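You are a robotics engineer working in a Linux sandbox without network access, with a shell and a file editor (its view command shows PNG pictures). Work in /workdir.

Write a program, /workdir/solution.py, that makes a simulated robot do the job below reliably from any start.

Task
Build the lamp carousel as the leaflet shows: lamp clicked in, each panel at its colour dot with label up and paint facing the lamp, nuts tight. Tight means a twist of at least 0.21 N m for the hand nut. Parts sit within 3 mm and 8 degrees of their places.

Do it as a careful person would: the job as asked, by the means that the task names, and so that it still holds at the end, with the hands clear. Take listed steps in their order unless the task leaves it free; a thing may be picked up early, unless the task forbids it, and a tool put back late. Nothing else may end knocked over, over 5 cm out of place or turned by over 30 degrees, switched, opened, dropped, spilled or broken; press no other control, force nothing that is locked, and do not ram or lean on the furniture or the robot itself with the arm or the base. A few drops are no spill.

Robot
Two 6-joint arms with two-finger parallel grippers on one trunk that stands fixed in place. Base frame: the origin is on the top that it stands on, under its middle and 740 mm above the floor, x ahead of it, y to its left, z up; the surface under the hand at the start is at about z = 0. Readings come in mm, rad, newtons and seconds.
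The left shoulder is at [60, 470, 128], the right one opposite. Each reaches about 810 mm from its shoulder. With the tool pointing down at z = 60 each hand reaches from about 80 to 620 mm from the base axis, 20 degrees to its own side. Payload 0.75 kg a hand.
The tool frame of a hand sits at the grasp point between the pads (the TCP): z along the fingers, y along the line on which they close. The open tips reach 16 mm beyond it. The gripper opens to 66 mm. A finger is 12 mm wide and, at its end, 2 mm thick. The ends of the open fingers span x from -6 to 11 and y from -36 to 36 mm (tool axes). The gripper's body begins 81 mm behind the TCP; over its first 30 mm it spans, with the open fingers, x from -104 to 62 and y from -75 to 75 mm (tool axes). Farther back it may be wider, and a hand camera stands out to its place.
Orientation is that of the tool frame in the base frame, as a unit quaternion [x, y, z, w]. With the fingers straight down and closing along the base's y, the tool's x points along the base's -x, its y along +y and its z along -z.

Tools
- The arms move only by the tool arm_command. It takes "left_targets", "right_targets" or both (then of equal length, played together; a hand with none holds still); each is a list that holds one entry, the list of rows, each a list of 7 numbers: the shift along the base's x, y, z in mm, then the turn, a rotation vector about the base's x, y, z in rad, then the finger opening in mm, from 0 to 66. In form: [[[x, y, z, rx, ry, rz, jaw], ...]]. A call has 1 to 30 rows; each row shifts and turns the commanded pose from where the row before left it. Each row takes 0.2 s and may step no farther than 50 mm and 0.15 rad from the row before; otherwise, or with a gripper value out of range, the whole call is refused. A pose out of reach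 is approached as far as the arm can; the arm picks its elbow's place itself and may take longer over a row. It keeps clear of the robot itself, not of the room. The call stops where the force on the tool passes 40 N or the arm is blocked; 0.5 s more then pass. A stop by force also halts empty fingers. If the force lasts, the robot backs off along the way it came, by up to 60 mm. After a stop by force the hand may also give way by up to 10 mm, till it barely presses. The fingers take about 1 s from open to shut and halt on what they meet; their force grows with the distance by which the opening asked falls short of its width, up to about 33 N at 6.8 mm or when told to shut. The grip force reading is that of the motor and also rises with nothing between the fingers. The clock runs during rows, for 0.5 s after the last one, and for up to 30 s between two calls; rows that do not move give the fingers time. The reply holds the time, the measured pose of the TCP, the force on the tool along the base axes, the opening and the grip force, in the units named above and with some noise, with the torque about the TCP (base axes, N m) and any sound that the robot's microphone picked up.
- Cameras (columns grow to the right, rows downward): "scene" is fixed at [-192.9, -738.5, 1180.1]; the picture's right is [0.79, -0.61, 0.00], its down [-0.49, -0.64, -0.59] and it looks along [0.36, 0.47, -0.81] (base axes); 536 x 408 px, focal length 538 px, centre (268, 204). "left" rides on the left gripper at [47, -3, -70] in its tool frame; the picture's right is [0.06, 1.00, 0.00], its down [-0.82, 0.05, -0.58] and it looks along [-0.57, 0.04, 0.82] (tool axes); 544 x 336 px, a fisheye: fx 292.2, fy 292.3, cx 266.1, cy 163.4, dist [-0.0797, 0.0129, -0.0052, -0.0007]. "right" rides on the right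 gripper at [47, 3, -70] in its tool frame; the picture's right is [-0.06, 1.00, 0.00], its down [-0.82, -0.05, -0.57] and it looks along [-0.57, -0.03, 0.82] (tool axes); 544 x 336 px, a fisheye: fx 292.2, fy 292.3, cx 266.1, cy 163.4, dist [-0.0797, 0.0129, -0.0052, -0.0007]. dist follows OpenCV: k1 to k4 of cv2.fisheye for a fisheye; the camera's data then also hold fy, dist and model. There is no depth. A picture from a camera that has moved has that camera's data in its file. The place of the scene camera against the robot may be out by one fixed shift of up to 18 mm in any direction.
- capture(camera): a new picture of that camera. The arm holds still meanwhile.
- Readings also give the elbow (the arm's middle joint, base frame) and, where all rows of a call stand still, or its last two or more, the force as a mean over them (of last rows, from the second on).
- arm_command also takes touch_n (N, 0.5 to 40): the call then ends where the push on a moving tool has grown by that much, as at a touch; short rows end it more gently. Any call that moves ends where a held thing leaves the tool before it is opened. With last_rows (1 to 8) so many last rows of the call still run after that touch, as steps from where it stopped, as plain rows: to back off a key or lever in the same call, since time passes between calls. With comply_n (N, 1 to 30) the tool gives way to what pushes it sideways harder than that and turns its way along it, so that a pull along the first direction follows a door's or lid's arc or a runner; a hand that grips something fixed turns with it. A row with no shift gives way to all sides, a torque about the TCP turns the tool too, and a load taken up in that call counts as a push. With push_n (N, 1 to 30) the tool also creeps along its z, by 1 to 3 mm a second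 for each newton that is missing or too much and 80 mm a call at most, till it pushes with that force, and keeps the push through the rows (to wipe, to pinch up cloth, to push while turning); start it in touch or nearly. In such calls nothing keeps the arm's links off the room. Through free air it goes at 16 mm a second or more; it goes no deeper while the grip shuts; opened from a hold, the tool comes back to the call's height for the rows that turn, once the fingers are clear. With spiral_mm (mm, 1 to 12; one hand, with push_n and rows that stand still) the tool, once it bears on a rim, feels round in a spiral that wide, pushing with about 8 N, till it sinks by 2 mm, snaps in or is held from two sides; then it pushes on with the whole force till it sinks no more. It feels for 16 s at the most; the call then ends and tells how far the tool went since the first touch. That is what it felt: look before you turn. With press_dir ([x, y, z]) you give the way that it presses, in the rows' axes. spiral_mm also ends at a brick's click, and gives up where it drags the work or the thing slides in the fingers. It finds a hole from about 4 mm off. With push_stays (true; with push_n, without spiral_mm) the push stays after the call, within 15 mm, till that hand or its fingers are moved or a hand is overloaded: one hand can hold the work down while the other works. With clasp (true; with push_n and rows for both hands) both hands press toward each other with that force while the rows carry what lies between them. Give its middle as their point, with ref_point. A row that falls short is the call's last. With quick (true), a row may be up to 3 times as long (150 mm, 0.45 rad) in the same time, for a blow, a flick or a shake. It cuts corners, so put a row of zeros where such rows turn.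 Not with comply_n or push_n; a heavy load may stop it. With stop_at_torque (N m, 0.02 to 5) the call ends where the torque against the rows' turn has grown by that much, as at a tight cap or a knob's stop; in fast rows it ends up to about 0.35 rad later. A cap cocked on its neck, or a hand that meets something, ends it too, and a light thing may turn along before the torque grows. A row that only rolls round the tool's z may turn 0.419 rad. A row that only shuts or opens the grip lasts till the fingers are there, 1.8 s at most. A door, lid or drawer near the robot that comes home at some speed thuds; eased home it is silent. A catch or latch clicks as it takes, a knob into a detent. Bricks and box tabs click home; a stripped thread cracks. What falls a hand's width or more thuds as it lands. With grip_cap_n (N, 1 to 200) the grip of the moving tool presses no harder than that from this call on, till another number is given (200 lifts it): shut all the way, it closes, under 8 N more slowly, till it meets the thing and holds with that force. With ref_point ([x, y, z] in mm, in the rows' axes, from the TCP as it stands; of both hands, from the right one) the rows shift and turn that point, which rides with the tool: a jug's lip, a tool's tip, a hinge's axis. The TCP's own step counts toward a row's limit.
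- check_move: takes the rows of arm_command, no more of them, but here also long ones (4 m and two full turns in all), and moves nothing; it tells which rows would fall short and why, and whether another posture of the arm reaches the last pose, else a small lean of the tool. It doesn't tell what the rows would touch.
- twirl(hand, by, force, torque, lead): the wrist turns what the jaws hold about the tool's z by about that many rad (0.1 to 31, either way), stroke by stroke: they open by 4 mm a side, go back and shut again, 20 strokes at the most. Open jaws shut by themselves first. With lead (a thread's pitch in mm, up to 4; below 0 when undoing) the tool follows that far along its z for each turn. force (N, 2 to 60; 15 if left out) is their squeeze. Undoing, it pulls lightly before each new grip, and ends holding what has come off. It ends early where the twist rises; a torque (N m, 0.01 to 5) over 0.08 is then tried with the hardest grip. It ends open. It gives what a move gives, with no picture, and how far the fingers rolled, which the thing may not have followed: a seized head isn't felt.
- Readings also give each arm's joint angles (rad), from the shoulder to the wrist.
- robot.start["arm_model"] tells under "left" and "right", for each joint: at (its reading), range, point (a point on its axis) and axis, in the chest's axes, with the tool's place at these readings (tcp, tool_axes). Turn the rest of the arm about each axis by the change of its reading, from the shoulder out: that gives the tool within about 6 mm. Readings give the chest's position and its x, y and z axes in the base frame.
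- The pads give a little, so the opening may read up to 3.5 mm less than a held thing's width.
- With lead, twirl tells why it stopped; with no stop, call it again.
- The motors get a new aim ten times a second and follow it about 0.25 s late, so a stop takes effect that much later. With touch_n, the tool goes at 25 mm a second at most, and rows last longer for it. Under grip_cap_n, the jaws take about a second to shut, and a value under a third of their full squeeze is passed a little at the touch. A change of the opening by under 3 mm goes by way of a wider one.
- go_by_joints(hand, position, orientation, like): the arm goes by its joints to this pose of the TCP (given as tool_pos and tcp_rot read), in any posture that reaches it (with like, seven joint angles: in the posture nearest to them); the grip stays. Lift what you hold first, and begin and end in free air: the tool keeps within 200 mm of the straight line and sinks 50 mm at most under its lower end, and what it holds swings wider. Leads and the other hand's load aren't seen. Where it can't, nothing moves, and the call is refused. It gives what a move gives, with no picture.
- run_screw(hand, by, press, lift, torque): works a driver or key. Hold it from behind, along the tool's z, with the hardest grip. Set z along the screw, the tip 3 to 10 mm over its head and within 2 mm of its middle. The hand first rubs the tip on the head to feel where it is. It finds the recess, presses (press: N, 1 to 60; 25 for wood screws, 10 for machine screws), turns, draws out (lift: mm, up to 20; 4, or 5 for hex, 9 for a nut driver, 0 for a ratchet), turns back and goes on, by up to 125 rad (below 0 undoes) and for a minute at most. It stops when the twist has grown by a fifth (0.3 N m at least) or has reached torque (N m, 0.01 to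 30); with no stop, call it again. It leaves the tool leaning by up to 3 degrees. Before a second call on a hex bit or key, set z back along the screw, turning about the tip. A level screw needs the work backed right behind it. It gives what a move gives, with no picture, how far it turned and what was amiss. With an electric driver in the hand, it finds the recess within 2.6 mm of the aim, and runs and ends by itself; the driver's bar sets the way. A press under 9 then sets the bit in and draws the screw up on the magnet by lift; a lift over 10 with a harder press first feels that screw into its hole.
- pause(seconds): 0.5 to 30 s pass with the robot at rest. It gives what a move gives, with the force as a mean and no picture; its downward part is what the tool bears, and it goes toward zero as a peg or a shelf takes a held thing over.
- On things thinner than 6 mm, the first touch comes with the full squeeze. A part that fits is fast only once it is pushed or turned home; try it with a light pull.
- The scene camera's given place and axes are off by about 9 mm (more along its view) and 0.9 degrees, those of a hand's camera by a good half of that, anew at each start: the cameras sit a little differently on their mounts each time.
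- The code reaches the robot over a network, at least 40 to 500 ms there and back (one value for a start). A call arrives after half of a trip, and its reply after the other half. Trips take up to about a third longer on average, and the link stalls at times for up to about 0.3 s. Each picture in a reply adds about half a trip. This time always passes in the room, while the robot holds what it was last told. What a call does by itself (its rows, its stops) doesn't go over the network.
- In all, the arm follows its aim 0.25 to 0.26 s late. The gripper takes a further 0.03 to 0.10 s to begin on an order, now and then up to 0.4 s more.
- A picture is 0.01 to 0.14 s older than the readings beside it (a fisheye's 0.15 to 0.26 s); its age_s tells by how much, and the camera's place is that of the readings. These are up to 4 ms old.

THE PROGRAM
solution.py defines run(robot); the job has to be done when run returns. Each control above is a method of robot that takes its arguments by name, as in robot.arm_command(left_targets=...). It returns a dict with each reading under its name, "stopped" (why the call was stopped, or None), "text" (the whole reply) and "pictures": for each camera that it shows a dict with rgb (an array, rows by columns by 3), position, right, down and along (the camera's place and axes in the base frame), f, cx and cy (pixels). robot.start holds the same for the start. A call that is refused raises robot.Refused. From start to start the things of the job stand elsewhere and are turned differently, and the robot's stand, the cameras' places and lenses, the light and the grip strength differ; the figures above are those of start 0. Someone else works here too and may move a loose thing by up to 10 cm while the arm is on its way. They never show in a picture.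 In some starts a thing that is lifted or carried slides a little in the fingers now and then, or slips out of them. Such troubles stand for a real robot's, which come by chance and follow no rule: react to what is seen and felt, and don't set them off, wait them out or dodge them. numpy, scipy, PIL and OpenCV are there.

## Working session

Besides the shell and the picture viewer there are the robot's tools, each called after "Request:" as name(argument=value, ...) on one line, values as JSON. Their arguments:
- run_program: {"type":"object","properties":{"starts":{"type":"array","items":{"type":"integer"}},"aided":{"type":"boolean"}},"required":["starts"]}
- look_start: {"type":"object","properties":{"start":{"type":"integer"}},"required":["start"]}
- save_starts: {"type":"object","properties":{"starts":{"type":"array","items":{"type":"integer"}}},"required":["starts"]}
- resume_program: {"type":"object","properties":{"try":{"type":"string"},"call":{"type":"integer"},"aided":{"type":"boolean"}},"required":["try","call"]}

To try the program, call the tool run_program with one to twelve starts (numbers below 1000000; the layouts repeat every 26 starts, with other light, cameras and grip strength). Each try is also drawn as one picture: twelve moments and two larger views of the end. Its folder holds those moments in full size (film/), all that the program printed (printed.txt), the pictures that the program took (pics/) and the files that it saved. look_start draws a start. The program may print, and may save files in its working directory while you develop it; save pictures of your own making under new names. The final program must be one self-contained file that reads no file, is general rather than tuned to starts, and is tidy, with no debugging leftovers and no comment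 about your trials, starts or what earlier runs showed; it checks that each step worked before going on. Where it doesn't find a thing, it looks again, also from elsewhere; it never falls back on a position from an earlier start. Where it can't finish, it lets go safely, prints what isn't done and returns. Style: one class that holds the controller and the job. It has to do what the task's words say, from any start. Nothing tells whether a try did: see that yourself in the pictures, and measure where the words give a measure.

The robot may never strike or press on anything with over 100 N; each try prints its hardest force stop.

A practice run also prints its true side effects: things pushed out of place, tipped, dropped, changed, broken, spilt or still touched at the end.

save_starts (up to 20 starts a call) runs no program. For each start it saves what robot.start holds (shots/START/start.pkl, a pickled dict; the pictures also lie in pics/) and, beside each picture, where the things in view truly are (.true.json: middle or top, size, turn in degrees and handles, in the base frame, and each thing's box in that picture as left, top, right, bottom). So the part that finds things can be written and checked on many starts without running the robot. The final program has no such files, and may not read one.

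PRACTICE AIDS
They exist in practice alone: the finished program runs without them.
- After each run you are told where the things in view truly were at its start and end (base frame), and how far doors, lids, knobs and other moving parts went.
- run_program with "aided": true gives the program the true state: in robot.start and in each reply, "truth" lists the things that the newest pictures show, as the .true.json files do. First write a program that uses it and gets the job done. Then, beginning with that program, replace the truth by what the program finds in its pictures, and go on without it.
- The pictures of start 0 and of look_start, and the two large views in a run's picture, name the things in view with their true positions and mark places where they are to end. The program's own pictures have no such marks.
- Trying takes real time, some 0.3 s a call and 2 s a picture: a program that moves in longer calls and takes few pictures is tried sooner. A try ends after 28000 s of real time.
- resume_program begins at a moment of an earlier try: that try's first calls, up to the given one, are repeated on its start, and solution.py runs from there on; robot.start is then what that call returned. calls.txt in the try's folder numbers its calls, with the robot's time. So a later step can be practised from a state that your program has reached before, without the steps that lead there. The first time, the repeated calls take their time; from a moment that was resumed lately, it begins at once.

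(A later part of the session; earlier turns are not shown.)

```bash
cd /workdir; wc -c src/*.py; wc -l src/*.py; cat src/a_geom.py
```

```text
 12631 src/a_geom.py
 12148 src/b_vision.py
 13771 src/c_parts.py
 22259 src/d_core.py
 20529 src/e_hands.py
 13695 src/f_survey.py
 15369 src/g_fallen.py
  8147 src/g_job.py
  6991 src/x_dev.py
125540 total
   288 src/a_geom.py
   223 src/b_vision.py
   253 src/c_parts.py
   400 src/d_core.py
   342 src/e_hands.py
   222 src/f_survey.py
   223 src/g_fallen.py
   156 src/g_job.py
   123 src/x_dev.py
  2230 total
"""Builds the lamp carousel with both arms, guided by the two hand cameras.

Every thing, each hand and each camera has a pose in one tree, and one Kalman filter holds the errors of all of them
together with the errors of the arms. Pictures correct the filter by matching the edges of known shapes. Lengths are
in mm, angles in rad, and a pose is a 4 x 4 matrix.
"""
from contextlib import suppress
from functools import lru_cache
from itertools import product
from types import SimpleNamespace as Record

import cv2
import numpy as np
from scipy.optimize import linear_sum_assignment
from scipy.spatial.transform import Rotation

X, Y, Z = np.eye(3)
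DEG = np.pi / 180


# ---------------------------------------------------------------- poses

def pose(rotation=np.eye(3), place=(0, 0, 0)):
    rotation, place = np.asarray(rotation), np.asarray(place)
    out = np.zeros(np.broadcast_shapes(rotation.shape[:-2], place.shape[:-1]) + (4, 4))
    out[..., :3, :3], out[..., :3, 3], out[..., 3, 3] = rotation, place, 1
    return out


def shift(*place):
    return pose(place=np.stack(np.broadcast_arrays(*place), -1))


def spin(axis, angle):
    out = np.zeros(np.shape(angle) + (4, 4)) + np.eye(4)
    i, j = (axis + 1) % 3, (axis + 2) % 3
    out[..., i, i] = out[..., j, j] = np.cos(angle)
    out[..., j, i], out[..., i, j] = np.sin(angle), -np.sin(angle)
    return out


def inverse(frame):
    back = np.swapaxes(frame[..., :3, :3], -1, -2)
    return pose(back, -(back @ frame[..., :3, 3:])[..., 0])


def apply(frame, points):
    return np.asarray(points) @ np.swapaxes(frame[..., :3, :3], -1, -2) + (
        frame[..., None, :3, 3] if np.ndim(points) > 1 else frame[..., :3, 3])


def from_twist(twist):
    return pose(Rotation.from_rotvec(twist[3:]).as_matrix(), twist[:3])


def to_twist(frame):
    return np.r_[frame[:3, 3], Rotation.from_matrix(frame[:3, :3]).as_rotvec()]


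def adjoint(frame):
    """Carries a twist from the axes of a frame to those of its parent."""
    turn = frame[:3, :3]
    return np.block([[turn, np.cross(frame[:3, 3], turn.T).T], [np.zeros((3, 3)), turn]])


def spread(*sigmas):
    return np.diag(np.square(sigmas))


def length(vectors):
    return np.sqrt(np.einsum("...i,...i", vectors, vectors))


def unit(vectors):
    return vectors / np.maximum(length(vectors), 1e-9)[..., None]


def heading(vector):
    return np.arctan2(vector[..., 1], vector[..., 0])


def wrapped(angle, period=2 * np.pi):
    return (angle + period / 2) % period - period / 2


def tilt(frame):
    return np.arccos(np.clip(frame[2, 2], -1, 1))


def pointing(yaw, lean):
    """A tool that points down, leaning out towards yaw, with its camera on the side that it leans from."""
    return spin(2, yaw) @ spin(1, np.pi - lean)


# ---------------------------------------------------------------- the arms

SHOULDER = {"left": np.array([60, 470, 128.]), "right": np.array([60, -470, 128.])}
UPPER_ARM, FOREARM, WRIST_TO_TOOL = np.array([59.55, 0, 300]), np.array([0, 0, 300.]), 199.7
JOINT_AXES = (2, 1, 1, 2, 1, 2)
JOINT_LOW = np.array([-2.9, -1.75, 0.3, -2.95, 0.3, -2.95])
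JOINT_HIGH = np.array([2.9, 1.17, 2.95, 2.95, 2.13, 2.95])
# The errors of an arm: its stand, joint zeros, two links, and a rest that changes with the posture.
STAND, ZEROS, LINK2, LINK3, DRIFT = slice(0, 6), slice(6, 12), slice(12, 15), slice(15, 18), slice(18, 24)
ARM_SIGMA = np.repeat([3.2, 0.004, 0.005, 0.031, 2.0, 1.0, 0.7, 0.003], 3)
MOUNT_SIGMA = (3, 3, 5.5, 0.006, 0.006, 0.006)
MASSES = {3: 0.88, 4: 0.96, 7: 0.5}
SOFTNESS = np.array([0, 24, 24, 84, 54, 0]) * 1e-6
FRICTION = np.array([4.9, 4.0, 4.4, 0.9, 1.2, 4.8]) * 1e-3
LOAD_FRICTION = np.array([0, 11, 7.6, 32, 11, 0]) * 1e-6


def chain(side, joints, errors=np.zeros(24)):
    """The frames of an arm: its stand, its six joints and its tool."""
    angles = joints + errors[ZEROS]
    links = {2: UPPER_ARM + errors[LINK2], 3: FOREARM + errors[LINK3]}
    frames = [pose(place=SHOULDER[side]) @ from_twist(errors[STAND])]
    for k, axis in enumerate(JOINT_AXES):
        joint = spin(axis, angles[..., k])
        joint[..., :3, 3] = links.get(k, 0)
        frames.append(frames[-1] @ joint)
    return frames + [frames[-1] @ (shift(0, 0, WRIST_TO_TOOL) @ from_twist(errors[DRIFT]))]


def joint_twists(frames):
    return np.array([np.r_[np.cross(f[:3, 3], f[:3, a]), f[:3, a]] for f, a in zip(frames[1:], JOINT_AXES)]).T


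def solve_joints(side, tool):
    """The joint angles for a tool pose, and how much farther the arm could stretch."""
    wrist = tool[..., :3, 3] - WRIST_TO_TOOL * tool[..., :3, 2] - SHOULDER[side]
    upper, fore, knee = length(UPPER_ARM), length(FOREARM), np.arctan2(UPPER_ARM[0], UPPER_ARM[2])
    span, swing = length(wrist), heading(wrist)
    bend = np.arccos(np.clip((span ** 2 - upper ** 2 - fore ** 2) / (2 * upper * fore), -1, 1))
    lift = np.arctan2(length(wrist[..., :2]), wrist[..., 2]) - np.arctan2(fore * np.sin(bend), upper + fore * np.cos(bend))
    rest = spin(1, -lift - bend) @ spin(2, -swing) @ tool
    joints = (swing, lift - knee, bend + knee, heading(rest[..., :3, 2]), np.arccos(np.clip(rest[..., 2, 2], -1, 1)),
              np.arctan2(rest[..., 2, 1], -rest[..., 2, 0]))
    return np.stack(joints, -1), upper + fore - span


def within_reach(side, tool):
    """A tool pose, drawn back to the shoulder if the arm would have to stretch fully for it."""
    outward = unit(tool[:3, 3] - WRIST_TO_TOOL * tool[:3, 2] - SHOULDER[side])
    return pose(place=outward * min(0, solve_joints(side, tool)[1] - 2)) @ tool


def trailing(side, joints):
    """How far the command has to lead each joint against the arm's weight, and by how much more against its friction."""
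    frames, load = chain(side, joints), np.zeros(np.shape(joints))
    for k, axis in enumerate(JOINT_AXES):
        for link, mass in MASSES.items():
            lever = frames[link][..., :3, 3] - frames[k + 1][..., :3, 3]
            load[..., k] += (link > k + 1) * mass * (np.cross(lever, Z) * frames[k + 1][..., :3, axis]).sum(-1)
    return SOFTNESS * load, FRICTION + LOAD_FRICTION * abs(load)


# ---------------------------------------------------------------- solids

def box(x, y, z):
    """A box between the given limits along each axis."""
    limits = np.array([x, y, z], float)
    return Record(frame=pose(place=limits.mean(1)), half=abs(np.diff(limits)[:, 0]) / 2, round=False)


def drum(radius, bottom, top):
    return Record(frame=shift(0, 0, (bottom + top) / 2), half=np.array([radius, radius, (top - bottom) / 2]), round=True)


def placed(frame, solids):
    return [Record(frame=frame @ solid.frame, half=solid.half, round=solid.round) for solid in solids]


def copies(frames, solid):
    return [placed(frame, [solid])[0] for frame in frames]


def distance_to(solid, points):
    near = abs((points - solid.frame[:3, 3]) @ solid.frame[:3, :3])
    if solid.round:
        near[:, 0], near[:, 1] = np.hypot(near[:, 0], near[:, 1]), -1e3
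    near -= solid.half
    return length(np.maximum(near, 0)) + np.minimum(near.max(1), 0)


def clearance(centres, radii, solids, enough=30):
    """For each set of balls, the least gap to the solids and to the table."""
    points = centres.reshape(-1, 3)
    reach = np.broadcast_to(radii, centres.shape[:-1]).ravel()
    gaps = np.minimum(points[:, 2] - reach, enough)
    low, high = (points - (reach + enough)[:, None]).T.copy(), (points + (reach + enough)[:, None]).T.copy()
    for solid in solids:
        middle, size = solid.frame[:3, 3], abs(solid.frame[:3, :3]) @ solid.half
        near = np.flatnonzero(low[2] < middle[2] + size[2])
        for k in (1, 0):
            near = near[(low[k, near] < middle[k] + size[k]) & (high[k, near] > middle[k] - size[k])]
        gaps[near] = np.minimum(gaps[near], distance_to(solid, points[near]) - reach[near])
    return gaps.reshape(centres.shape[:-1]).min(-1)


def sight(eye, points, solids, grow=0.0):
    """How far the eye sees towards each point before a solid is in the way."""
    out, ways = np.full(len(points), np.inf), unit(points - eye).T
    for solid in solids:
        start, rays = (eye - solid.frame[:3, 3]) @ solid.frame[:3, :3], solid.frame[:3, :3].T @ ways + 1e-9
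        half = solid.half + grow
        middle, depth = -start[:, None] / rays, abs(half[:, None] / rays)
        enter, leave = (middle - depth).max(0), (middle + depth).min(0)
        if solid.round:
            a, b = rays[0] ** 2 + rays[1] ** 2, start[:2] @ rays[:2]
            root = np.sqrt(np.maximum(b * b - a * (start[:2] @ start[:2] - half[0] ** 2), 0))
            enter, leave = np.maximum(enter, (-b - root) / a), np.minimum(leave, (-b + root) / a)
        out = np.where((enter < leave) & (leave > 0) & (enter < out), enter, out)
    return out


def hidden(eye, points, solids, grow=0.0):
    return sight(eye, points, solids, grow) < length(points - eye) - 0.8 - 2 * max(grow, 0)


def balls(solids, largest=18):
    """Rows of x, y, z and radius that fill the solids."""
    out = []
    for solid in solids:
        radius = min(solid.half.min(), solid.half[0] if solid.round and solid.half[0] < solid.half[2] else largest)
        room = solid.half - radius
        steps = [np.linspace(-r, r, 1 + int(np.ceil(2 * r / max(radius, 9)))) for r in room]
        points = np.array(list(product(*steps)))
        if solid.round:
            points[:, :2] *= np.minimum(1, room[0] / np.maximum(length(points[:, :2]), 1e-9))[:, None]
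        out.append(np.c_[apply(solid.frame, points), np.full(len(points), radius)])
    return np.vstack(out)


def surface_points(solids, rng, count=60):
    """Points on the skin of some solids, the normals there, and a third as many points a little way off."""
    def gap(points):
        return np.min([distance_to(solid, points) for solid in solids], 0)

    filling = balls(solids)
    cloud = rng.uniform((filling[:, :3] - filling[:, 3:]).min(0) - 14, (filling[:, :3] + filling[:, 3:]).max(0) + 14, (40000, 3))
    skin = cloud[abs(gap(cloud) + 0.6) < 0.6][:count]
    normals = unit(np.stack([gap(skin + 0.1 * axis) - gap(skin - 0.1 * axis) for axis in np.eye(3)], 1))
    return skin, normals, cloud[gap(cloud) > 9][:count // 3]


def climb(score, frames, pivots, rng):
    """Nudges many poses towards a higher score, keeping ever fewer. Returns the best three that lie apart."""
    scores = score(frames)
    for step, keep in zip(np.geomspace(25, 3, 60), np.geomspace(400, 20, 60).astype(int)):
        order = np.argsort(-scores)[:800]
        places = frames[order, :3, 3]
        crowd = np.tril(length(places[:, None] - places) < 20, -1).sum(1)
        frames = frames[order[np.argsort(0.004 * crowd - scores[order])[:keep]]]
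        nudges = rng.normal(size=(keep * 6, 6)) * rng.uniform(0, 1, (keep * 6, 6)) ** 2 * step * np.repeat([1, 1.2 / length(pivots).max()], 3)
        nudges[::6], about = 0, pose(place=rng.choice(pivots, keep * 6))
        tries = np.repeat(frames, 6, 0) @ about @ pose(Rotation.from_rotvec(nudges[:, 3:]).as_matrix(), nudges[:, :3]) @ inverse(about)
        scores = score(tries).reshape(keep, 6)
        frames, scores = tries[6 * np.arange(keep) + scores.argmax(1)], scores.max(1)
    frames = frames[np.argsort(-scores)]
    return frames[~np.tril(length(frames[:, None, :3, 3] - frames[:, :3, 3]) < 12, -1).any(1)][:3]


def hand_solids(opening):
    """The body of a gripper, in its tool frame."""
    wide = opening / 2 + 45
    return [box((-36, 34), (-wide, wide), (-84, -43)), box((-35, 35), (-80, 80), (-113, -79)),
            box((30, 66), (-22, 22), (-100, -60)), box((-117, -30), (-40, 40), (-157, -80)), drum(42, -245, -105)]


def finger_solids(opening):
    return [box((-2 - 0.37 * up, 8 + 0.25 * up), (side * opening / 2, side * (opening / 2 + 2 + 0.44 * up)), (16 - up, 31 - up))
            for side in (-1, 1) for up in (15, 30, 45, 60)]


def finger_balls(opening):
    """Points on the outside of the two wedge-shaped fingers."""
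    out = []
    for side, up in product((-1, 1), (0, 5, 10, 16, 23, 31, 40, 50)):
        xs = np.linspace(-2 - 0.37 * up, 8 + 0.25 * up, 3 + up // 14)
        ys = np.linspace(0.1 * up, 2 + 0.44 * up, 2 + up // 20)
        out += [(x, side * (opening / 2 + y), 16 - up, 0) for x, y in product(xs, ys)]
    return np.array(out)


def hand_gaps(tools, opening, solids, fingers=True):
    """The least gap between a hand at each of these poses and the solids, with no table."""
    own, aloft = np.vstack([balls(hand_solids(opening))] + [finger_balls(opening)] * fingers), shift(0, 0, 1000)
    return clearance(apply(aloft @ tools, own[:, :3]), own[:, 3], placed(aloft, solids))
```

```bash
cd /workdir; cat src/c_parts.py
```

```text
# ---------------------------------------------------------------- the parts
# A part's frame lies at the middle of its underside. The base's x points to the yellow dot, a panel's x out of its back.

PLATE, HUB_TOP, SOCKET_TOP, HOLDER_TOP, ROD_TOP, ROD_CIRCLE = 16.0, 24.0, 30.0, 32.0, 153.0, 93.0
SLOTS = {colour: spin(2, k * 60 * DEG) @ shift(78, 0, PLATE) for k, colour in enumerate(HUES)}
RODS = [spin(2, angle * DEG) @ shift(ROD_CIRCLE, 0, 0) for angle in (30, 150, 270)]
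DOT = np.array([18., 0, 0])
ALL_TURNS = spin(2, np.arange(24) * 15 * DEG)
SHEET = spin(1, 30 * DEG)
HOLDER = box((-5.45, 5.45), (-28.9, 28.9), (0, HOLDER_TOP - PLATE))
RACK_SLOTS = [shift(x, y, 8) for x, y in product((-38, 38), (62, 0, -62))]
RACK_PEGS = [shift(0, y, 6) for y in (78, 26, -26, -78)]
SOLIDS = {
    "base": [drum(107, 0, PLATE), drum(20, PLATE, HUB_TOP), drum(11.75, PLATE, SOCKET_TOP),
             *copies(SLOTS.values(), HOLDER), *copies(RODS, drum(4, PLATE, ROD_TOP))],
    "leaflet": [box((0, 190), (-212, 212), (0, 3)), *placed(SHEET, [box((-6, 12), (-216, 216), (0, 305))])],
    "panel rack": [box((-57, 57), (-91, 91), (0, 8)), *copies(RACK_SLOTS, HOLDER)],
    "lamp rack": [box((-25, 25), (-102, 102), (0, 6)), *placed(RACK_PEGS[0], [drum(9, 0, 14)]), *copies(RACK_PEGS[1:], drum(4, 0, 30))],
    "ring stand": [box((-104, 104), (-8, 8), (0, 14)), box((-8, 8), (-104, 104), (0, 14))],
    "lamp": [drum(3, 0, 126), drum(7, 14, 110)],
    "narrow tube": [drum(15, 0, 114)],
    "wide tube": [drum(23.5, 0, 114)],
    "lid": [drum(20, 0, 7), drum(25, 7, 17)],
    "panel": [box((-1.5, 1.5), (-25, 25), (0, 120))],
    "spacer": [drum(7, 0, 122)],
    "ring": copies(spin(2, np.arange(12) * 30 * DEG), box((66, 102), (-20, 20), (0, 6))),
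    "nut": [drum(7.3, 0, 5), drum(13, 5, 16)],
}


def base_edges(eye):
    out = [rim(107, PLATE, "not mat", 72), rim(11.75, SOCKET_TOP, "light", 24), rim(-4.1, SOCKET_TOP - 1, "light", 12),
           end_arc(eye, 19.9, HUB_TOP, 1, "dark", 30)]
    for slot in SLOTS.values():
        local = apply(inverse(slot), eye)
        holder = box_outline(local, HOLDER, "dark", 5)
        edges = [holder[holder[:, 2] > 4], rim(8.25, 0, "vivid", 16, DOT[:2])]
        for side in (-1, 1):
            if -side * local[0] > -0.3 * local[2] and abs(local[0]) < 0.9 * local[2]:
                edges.append(line((side * 2.6, -22, 13.9), (side * 2.6, 22, 13.9), side * X, "dark", 8))
        out.append(moved(slot, np.vstack(edges)))
    return np.vstack(out)


def panel_rack_edges(eye):
    return box_outline(eye, SOLIDS["panel rack"][0], "dark", 5)


def lamp_rack_edges(eye):
    return box_outline(eye, SOLIDS["lamp rack"][0], "dark", 5)


def lamp_edges(eye):
    return np.vstack([flanks(eye, 2.9, 111, 124, "warm", 6), end_arc(eye, 2.3, 125.7, 1, "warm", 10),
                      flanks(eye, 3.8, 2, 13, "warm", 8), end_arc(eye, 2.8, 0, -1, "warm", 12),
                      flanks(eye, 5.6, 28, 92, ("not mat", "light"), 20),
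                      drum_outline(eye, 6.8, 93.5, 109.3, EITHER, 14, 5), drum_outline(eye, 6.8, 14.7, 26.5, EITHER, 14, 5)])


def narrow_tube_edges(eye):
    return drum_outline(eye, 14.7, 0, 114, "glassy", 40, 26)


def wide_tube_edges(eye):
    return drum_outline(eye, 23.5, 0, 114, "warm", 48, 26)


def lid_edges(eye):
    return np.vstack([drum_outline(eye, 24.8, 7.3, 16.8, ("light", "dull"), 60, 3), end_arc(eye, 4.4, 16, -1, "dark", 16)])


def panel_edges(eye):
    edges = box_outline(eye, SOLIDS["panel"][0], EITHER, 4, creases=True)
    if eye[0] > -0.2 * length(eye - 60 * Z):
        return edges
    corners, paint = np.array([(-1.5, -25, 0), (-1.5, 25, 0), (-1.5, 25, 100), (-1.5, -25, 100)]), ("vivid", "dark")
    return np.vstack([edges[edges[:, 2] > 102], *(line(corners[k - 1], corners[k], way, paint, count) for k, way, count in
                                                  zip(range(4), (-Y, -Z, Y, Z), (24, 12, 24, 12)))])


def spacer_edges(eye):
    return drum_outline(eye, 7, 0, 122, "blue", 24, 28)


def ring_edges(eye):
    inner = rim(-66, 6, "red", 60)
    inner[facing(inner, eye), 2] = 0
    return np.vstack([drum_outline(eye, 104, 0, 6, "red", 90, 0), inner, *(rim(-5, 5, "red", 14, rod[:2, 3]) for rod in RODS)])


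def nut_edges(eye):
    """The outline of the star-shaped knob, and of its collar when seen from the side."""
    star, out = spin(2, np.arange(16) * np.pi / 8)[:, :3, 0] * np.tile((14, 11.8), 8)[:, None], []
    for start, end in zip(star, np.roll(star, -1, 0)):
        up = -1 if (eye @ unit(start + end) > 13) == (eye[2] > 16) else 1
        level = (10.5 + 5.5 * up) * Z
        out.append(line(start + level, end + level, unit(np.cross(end - start, Z)) + 0.3 * up * Z, "dark", 3, 0.2))
    bearings, elevation = wrapped(heading(star - eye) - heading(-eye)), np.arctan2(eye[2] - 10, length(eye[:2]))
    if elevation < 75 * DEG:
        out += [line(tip + 5 * Z, tip + 16 * Z, unit(tip), "dark", 6, 0.15) for tip in star[[bearings.argmin(), bearings.argmax()]]]
    if elevation < 35 * DEG:
        out += [flanks(eye, 7.3, 0, 4, "dark", 3), end_arc(eye, 7.3, 0, -1, "dark", 20)]
    return np.vstack(out)


def finger_edges(opening):
    out = []
    for side in (-1, 1):
        back, front, far, side_low, side_high = np.array(
            [(-2, -0.08, 16), (7.8, -0.04, 16), (-20.6, 5.1, -35), (7.8, 1.9, 16), (18.9, 26.3, -40)]) * (1, side, 1) + side * opening / 2 * Y
        out += [line(back, far, -X, "dark", 24), line(back, front, Z, "dark", 8, 0.2), line(side_low, side_high, (1, 0.3 * side, 0.3), "dark", 20)]
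    return np.vstack(out)


EDGES = {"base": base_edges, "panel rack": panel_rack_edges, "lamp rack": lamp_rack_edges, "lamp": lamp_edges,
         "narrow tube": narrow_tube_edges, "wide tube": wide_tube_edges, "lid": lid_edges, "panel": panel_edges,
         "spacer": spacer_edges, "ring": ring_edges, "nut": nut_edges}


def circles(radii, heights, count=12):
    return np.vstack([rim(radius, height, "light", count)[:, :3] for radius, height in product(radii, heights)])


def lattice(xs, ys, zs):
    return np.array(list(product(xs, ys, zs)), float)


def fringe(x, y, z):
    """Points round a rectangle."""
    return np.vstack([lattice((-x, x), np.linspace(-y, y, 14), [z]), lattice(np.linspace(-x, x, int(14 * x / y)), (-y, y), [z])])


# By what a thing is first found: groups of points that show a tint, and the turns that have to be tried.
MARKS = {
    "base": ([("white", circles((35, 55, 100), [PLATE])), ("mat", circles([118], [0], 36)),
              ("black", np.vstack([apply(slot, lattice([0], (-22, -8, 8, 22), [12])) for slot in SLOTS.values()]))], (0, 60, 4)),
    "leaflet": ([("white", apply(SHEET, np.vstack([lattice([0], np.linspace(-200, 200, 15), [12]), lattice([0], (-202, 202), range(30, 160, 20))]))),
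                 ("mat", np.vstack([lattice([-10], np.linspace(-200, 200, 15), [0]), lattice(range(0, 70, 10), (-222, 222), [0])]))], (-40, 40, 2)),
    "panel rack": ([("black", fringe(51, 85, 8)), ("mat", fringe(67, 101, 0))], (0, 180, 3)),
    "lamp rack": ([("black", fringe(19, 96, 6)), ("mat", fringe(35, 112, 0)), ("blue", lattice([0], (-78, -26, 26), (40, 70, 100))),
                   ("black", lattice((-18, 18), (66, 80, 94), [6])), ("mat", lattice((-15, 0, 15), (-114, -130), [0]))], (0, 360, 3)),
    "ring": ([("red", circles((72, 98), [6], 18)), ("mat", circles([116], [0], 24))], (0, 1, 1)),
    "ring stand": ([(tint, np.vstack(apply(ALL_TURNS[::6], lattice((35, 45, 55), (-aside, aside), [12])))) for tint, aside in (("black", 5), ("mat", 16))], (0, 90, 3)),
    "narrow tube": ([("glassy", circles([9], (12, 40, 72, 104), 6)), ("mat", circles([24], [0]))], (0, 1, 1)),
    "wide tube": ([("amber", circles([16], (12, 40, 72, 104), 6)), ("mat", circles([33], [0]))], (0, 1, 1)),
    "lid": ([("white", circles((12, 20), [16])), ("mat", circles([36], [0]))], (0, 1, 1)),
    "nut": ([("black", circles([8], [12], 8)), ("mat", circles([23], [4]))], (0, 1, 1)),
}
TINT_OF = {"base": "pale", "leaflet": "motley", "panel rack": "black", "lamp rack": "black", "ring stand": "black", "lamp": "pale",
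           "narrow tube": "glassy", "wide tube": "amber", "lid": "pale", "panel": "pale", "spacer": "blue", "ring": "red", "nut": "black"}
MIDDLE = {"lamp": 60, "narrow tube": 57, "wide tube": 57, "lid": 12, "panel": 60, "spacer": 61, "ring": 3, "nut": 10.5}
PANEL_CORNERS = np.array([(0, -25, -60), (0, 25, -60), (0, 25, 60), (0, -25, 60)])
PANEL_BORDER = np.vstack([np.linspace(PANEL_CORNERS[k - 1], PANEL_CORNERS[k], count, endpoint=False) for k, count in enumerate((10, 5, 10, 5))])


def flips_of(kind):
    """The ways round in which a part looks much the same."""
    flips = shift(0, 0, MIDDLE[kind]) @ spin(0, np.array([0, np.pi])) @ shift(0, 0, -MIDDLE[kind])
    return np.vstack([flips, flips @ spin(2, np.pi)]) if kind == "panel" else flips


def tumbled(kind, aside, turn):
    """Doubt about a part that may lie in any way."""
    about = adjoint(shift(0, 0, MIDDLE[kind]))
    small = 3 if kind in ("lid", "nut") else 1
    return about @ spread(aside, aside, aside, small * turn, small * turn, {"panel": turn, "nut": 0.2, "ring": turn}.get(kind, 1e-4)) @ about.T


ROBOT_SOLIDS = [drum(55, 0, 60), drum(38, 0, 120), *placed(shift(0, 0, 100) @ spin(1, -18 * DEG), [drum(30, 0, 700)]),
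                *(solid for place in SHOULDER.values() for solid in placed(shift(*place[:2], 0), [drum(112, 0, 22), drum(76, 0, 190)]))]


# ---------------------------------------------------------------- how the parts are held

PINCH, HOVER = np.array([2.0, 0, 10.0]), 45
SHIFTED = spread(5, 5, 0.02, 1e-4, 1e-4, 0.05)
LEANS = np.array([0, 8, 16, 24, 32, 40, 50, -10, -20, -30, -40]) * DEG


def steepness(tools):
    """Above zero where a tool points down enough. High above the table it may lie level."""
    return np.clip((tools[..., 2, 3] - 240) / 100, -0.4, 0.15) - tools[..., 2, 2]


def grips(places, yaws=(0,), leans=LEANS):
    """Tool poses in a part's frame that pinch it at one of these places."""
    return np.array([place @ pointing(yaw, lean) @ pose(place=-PINCH) for place, yaw, lean in product(places, yaws, leans)])


def holding(width, gap, force, options, turns=ALL_TURNS):
    """How wide a part is in the fingers, the gap on each side before they shut, and the turns that leave it alike."""
    return Record(width=width, opening=min(66, width + 2 * gap), force=force, grips=options, turns=turns)


ACROSS = (90 * DEG, -90 * DEG)
HOLDS = {
    "lamp": holding(14, 10, 200, grips([shift(0, 0, 101)])),
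    "narrow tube": holding(30, 10, 20, grips([shift(0, 0, 100)])),
    "wide tube": holding(47, 10, 20, grips([shift(0, 0, 100)])),
    "lid": holding(50, 8, 20, grips([shift(0, 0, 12)])),
    "panel": holding(3, 10, 200, grips([shift(0, y, 108) for y in (0, -10, 10)], ACROSS), ALL_TURNS[:1]),
    "spacer": holding(14, 6, 200, grips([shift(0, 0, 106)])),
    "ring": holding(38, 10, 200, grips(ALL_TURNS @ shift(85, 0, 2), ACROSS, LEANS[[0, 2, 4, 8]]), ALL_TURNS[::8]),
    "nut": holding(26, 9, 200, grips([shift(-1, 0, 11)], leans=np.array([0, 4, 8, 12, 16, 24, 32, 42, -12, -24]) * DEG)),
}


@lru_cache(maxsize=None)
def any_holds(kind):
    """Every way to pinch a part that keeps it clear of the palm. The lamp is only held by its caps."""
    usual, leans = HOLDS[kind], np.arange(-180, 180, 15) * DEG
    heights = {"lamp": (21, 101), "lid": [12], "nut": [11], "ring": [2]}.get(kind, np.linspace(14, 2 * MIDDLE[kind] - 14, 5))
    ways = [(usual.width, grips(shift(0, 0, heights), heading(ALL_TURNS[:, :3, 0]), leans))]
    if kind == "panel":
        ways = [(50, grips(shift(0, 0, heights), (0, np.pi), leans)), (3, grips(pose(place=lattice([0], (-13, 0, 13), heights)), ACROSS, leans))]
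    elif kind == "ring":
        ways = [(usual.width, usual.grips)]
    return [holding(width, 8, usual.force, options[hand_gaps(options, width, SOLIDS[kind], False) > 8]) for width, options in ways]


# A nut runs down its rod by this many rad. The wrist's axis meets the pads at SPINDLE, and the hand sweeps SWEEP round it.
THREAD_START, LEAD, RUN_DOWN, TIGHT = 151.6, 1.25 / (2 * np.pi), 38.0, 0.21
SPINDLE, SWEEP = np.array([1.0, 0, 10.0]), [drum(75, -84, -43), drum(124, -160, -79), drum(42, -245, -105)]


# Where a part that has caught on its opening is tried next.
FEELERS = np.array([(0, 0), (0, 0), (0, 0), (0.8, 0), (-0.8, 0), (0, 0), (0, 1), (0, -1), (0, 0), (1.5, 1), (-1.5, -1), (1.5, -1), (-1.5, 1)])


def seat_on(parent, local, *gates, lean=np.inf, slack=0):
    """A place for a part: the heights at which it passes an opening on its way down, and how far the tool may lean.

    Where a part has fallen, the fingertips may meet the table up to slack before they are fully round it.
    """
    return Record(parent=parent, local=local, gates=gates, lean=lean, slack=slack)


# ---------------------------------------------------------------- the table

CELL = 4.0
TABLE = (250, -70), (370, 560)
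ROOM_WALLS = [box((640, 1000), (-900, 900), (0, 200))]
UNSEEN_WALLS = ROOM_WALLS + [box((-150, 640), (-640, 430), (0, 156)), box((470, 640), (-340, 220), (0, 275))]
# Where a hand looks over the table from, round after round: x, y to its own side, turn towards the middle and lean.
OVERLOOKS = (((230, 430, 90, -10), (120, 300, 20, -5), (300, 180, 70, 0), (330, 260, 150, -10)),
             ((400, 400, 40, -5), (60, 230, 80, 0), (180, 130, 10, -5), (260, 420, -40, -10)),
             ((330, 330, 0, -15), (40, 260, 0, 10), (380, 260, 110, -15), (200, 250, 120, -10)))

STANDS_ALONE = ("narrow tube", "wide tube", "lid", "nut")
STEPS = ["lamp", "narrow tube", "wide tube", "lid", "blue panel", "yellow panel", "red panel", "orange panel", "green panel",
         "purple panel", *["spacer"] * 3, "ring", *["nut"] * 3]
```

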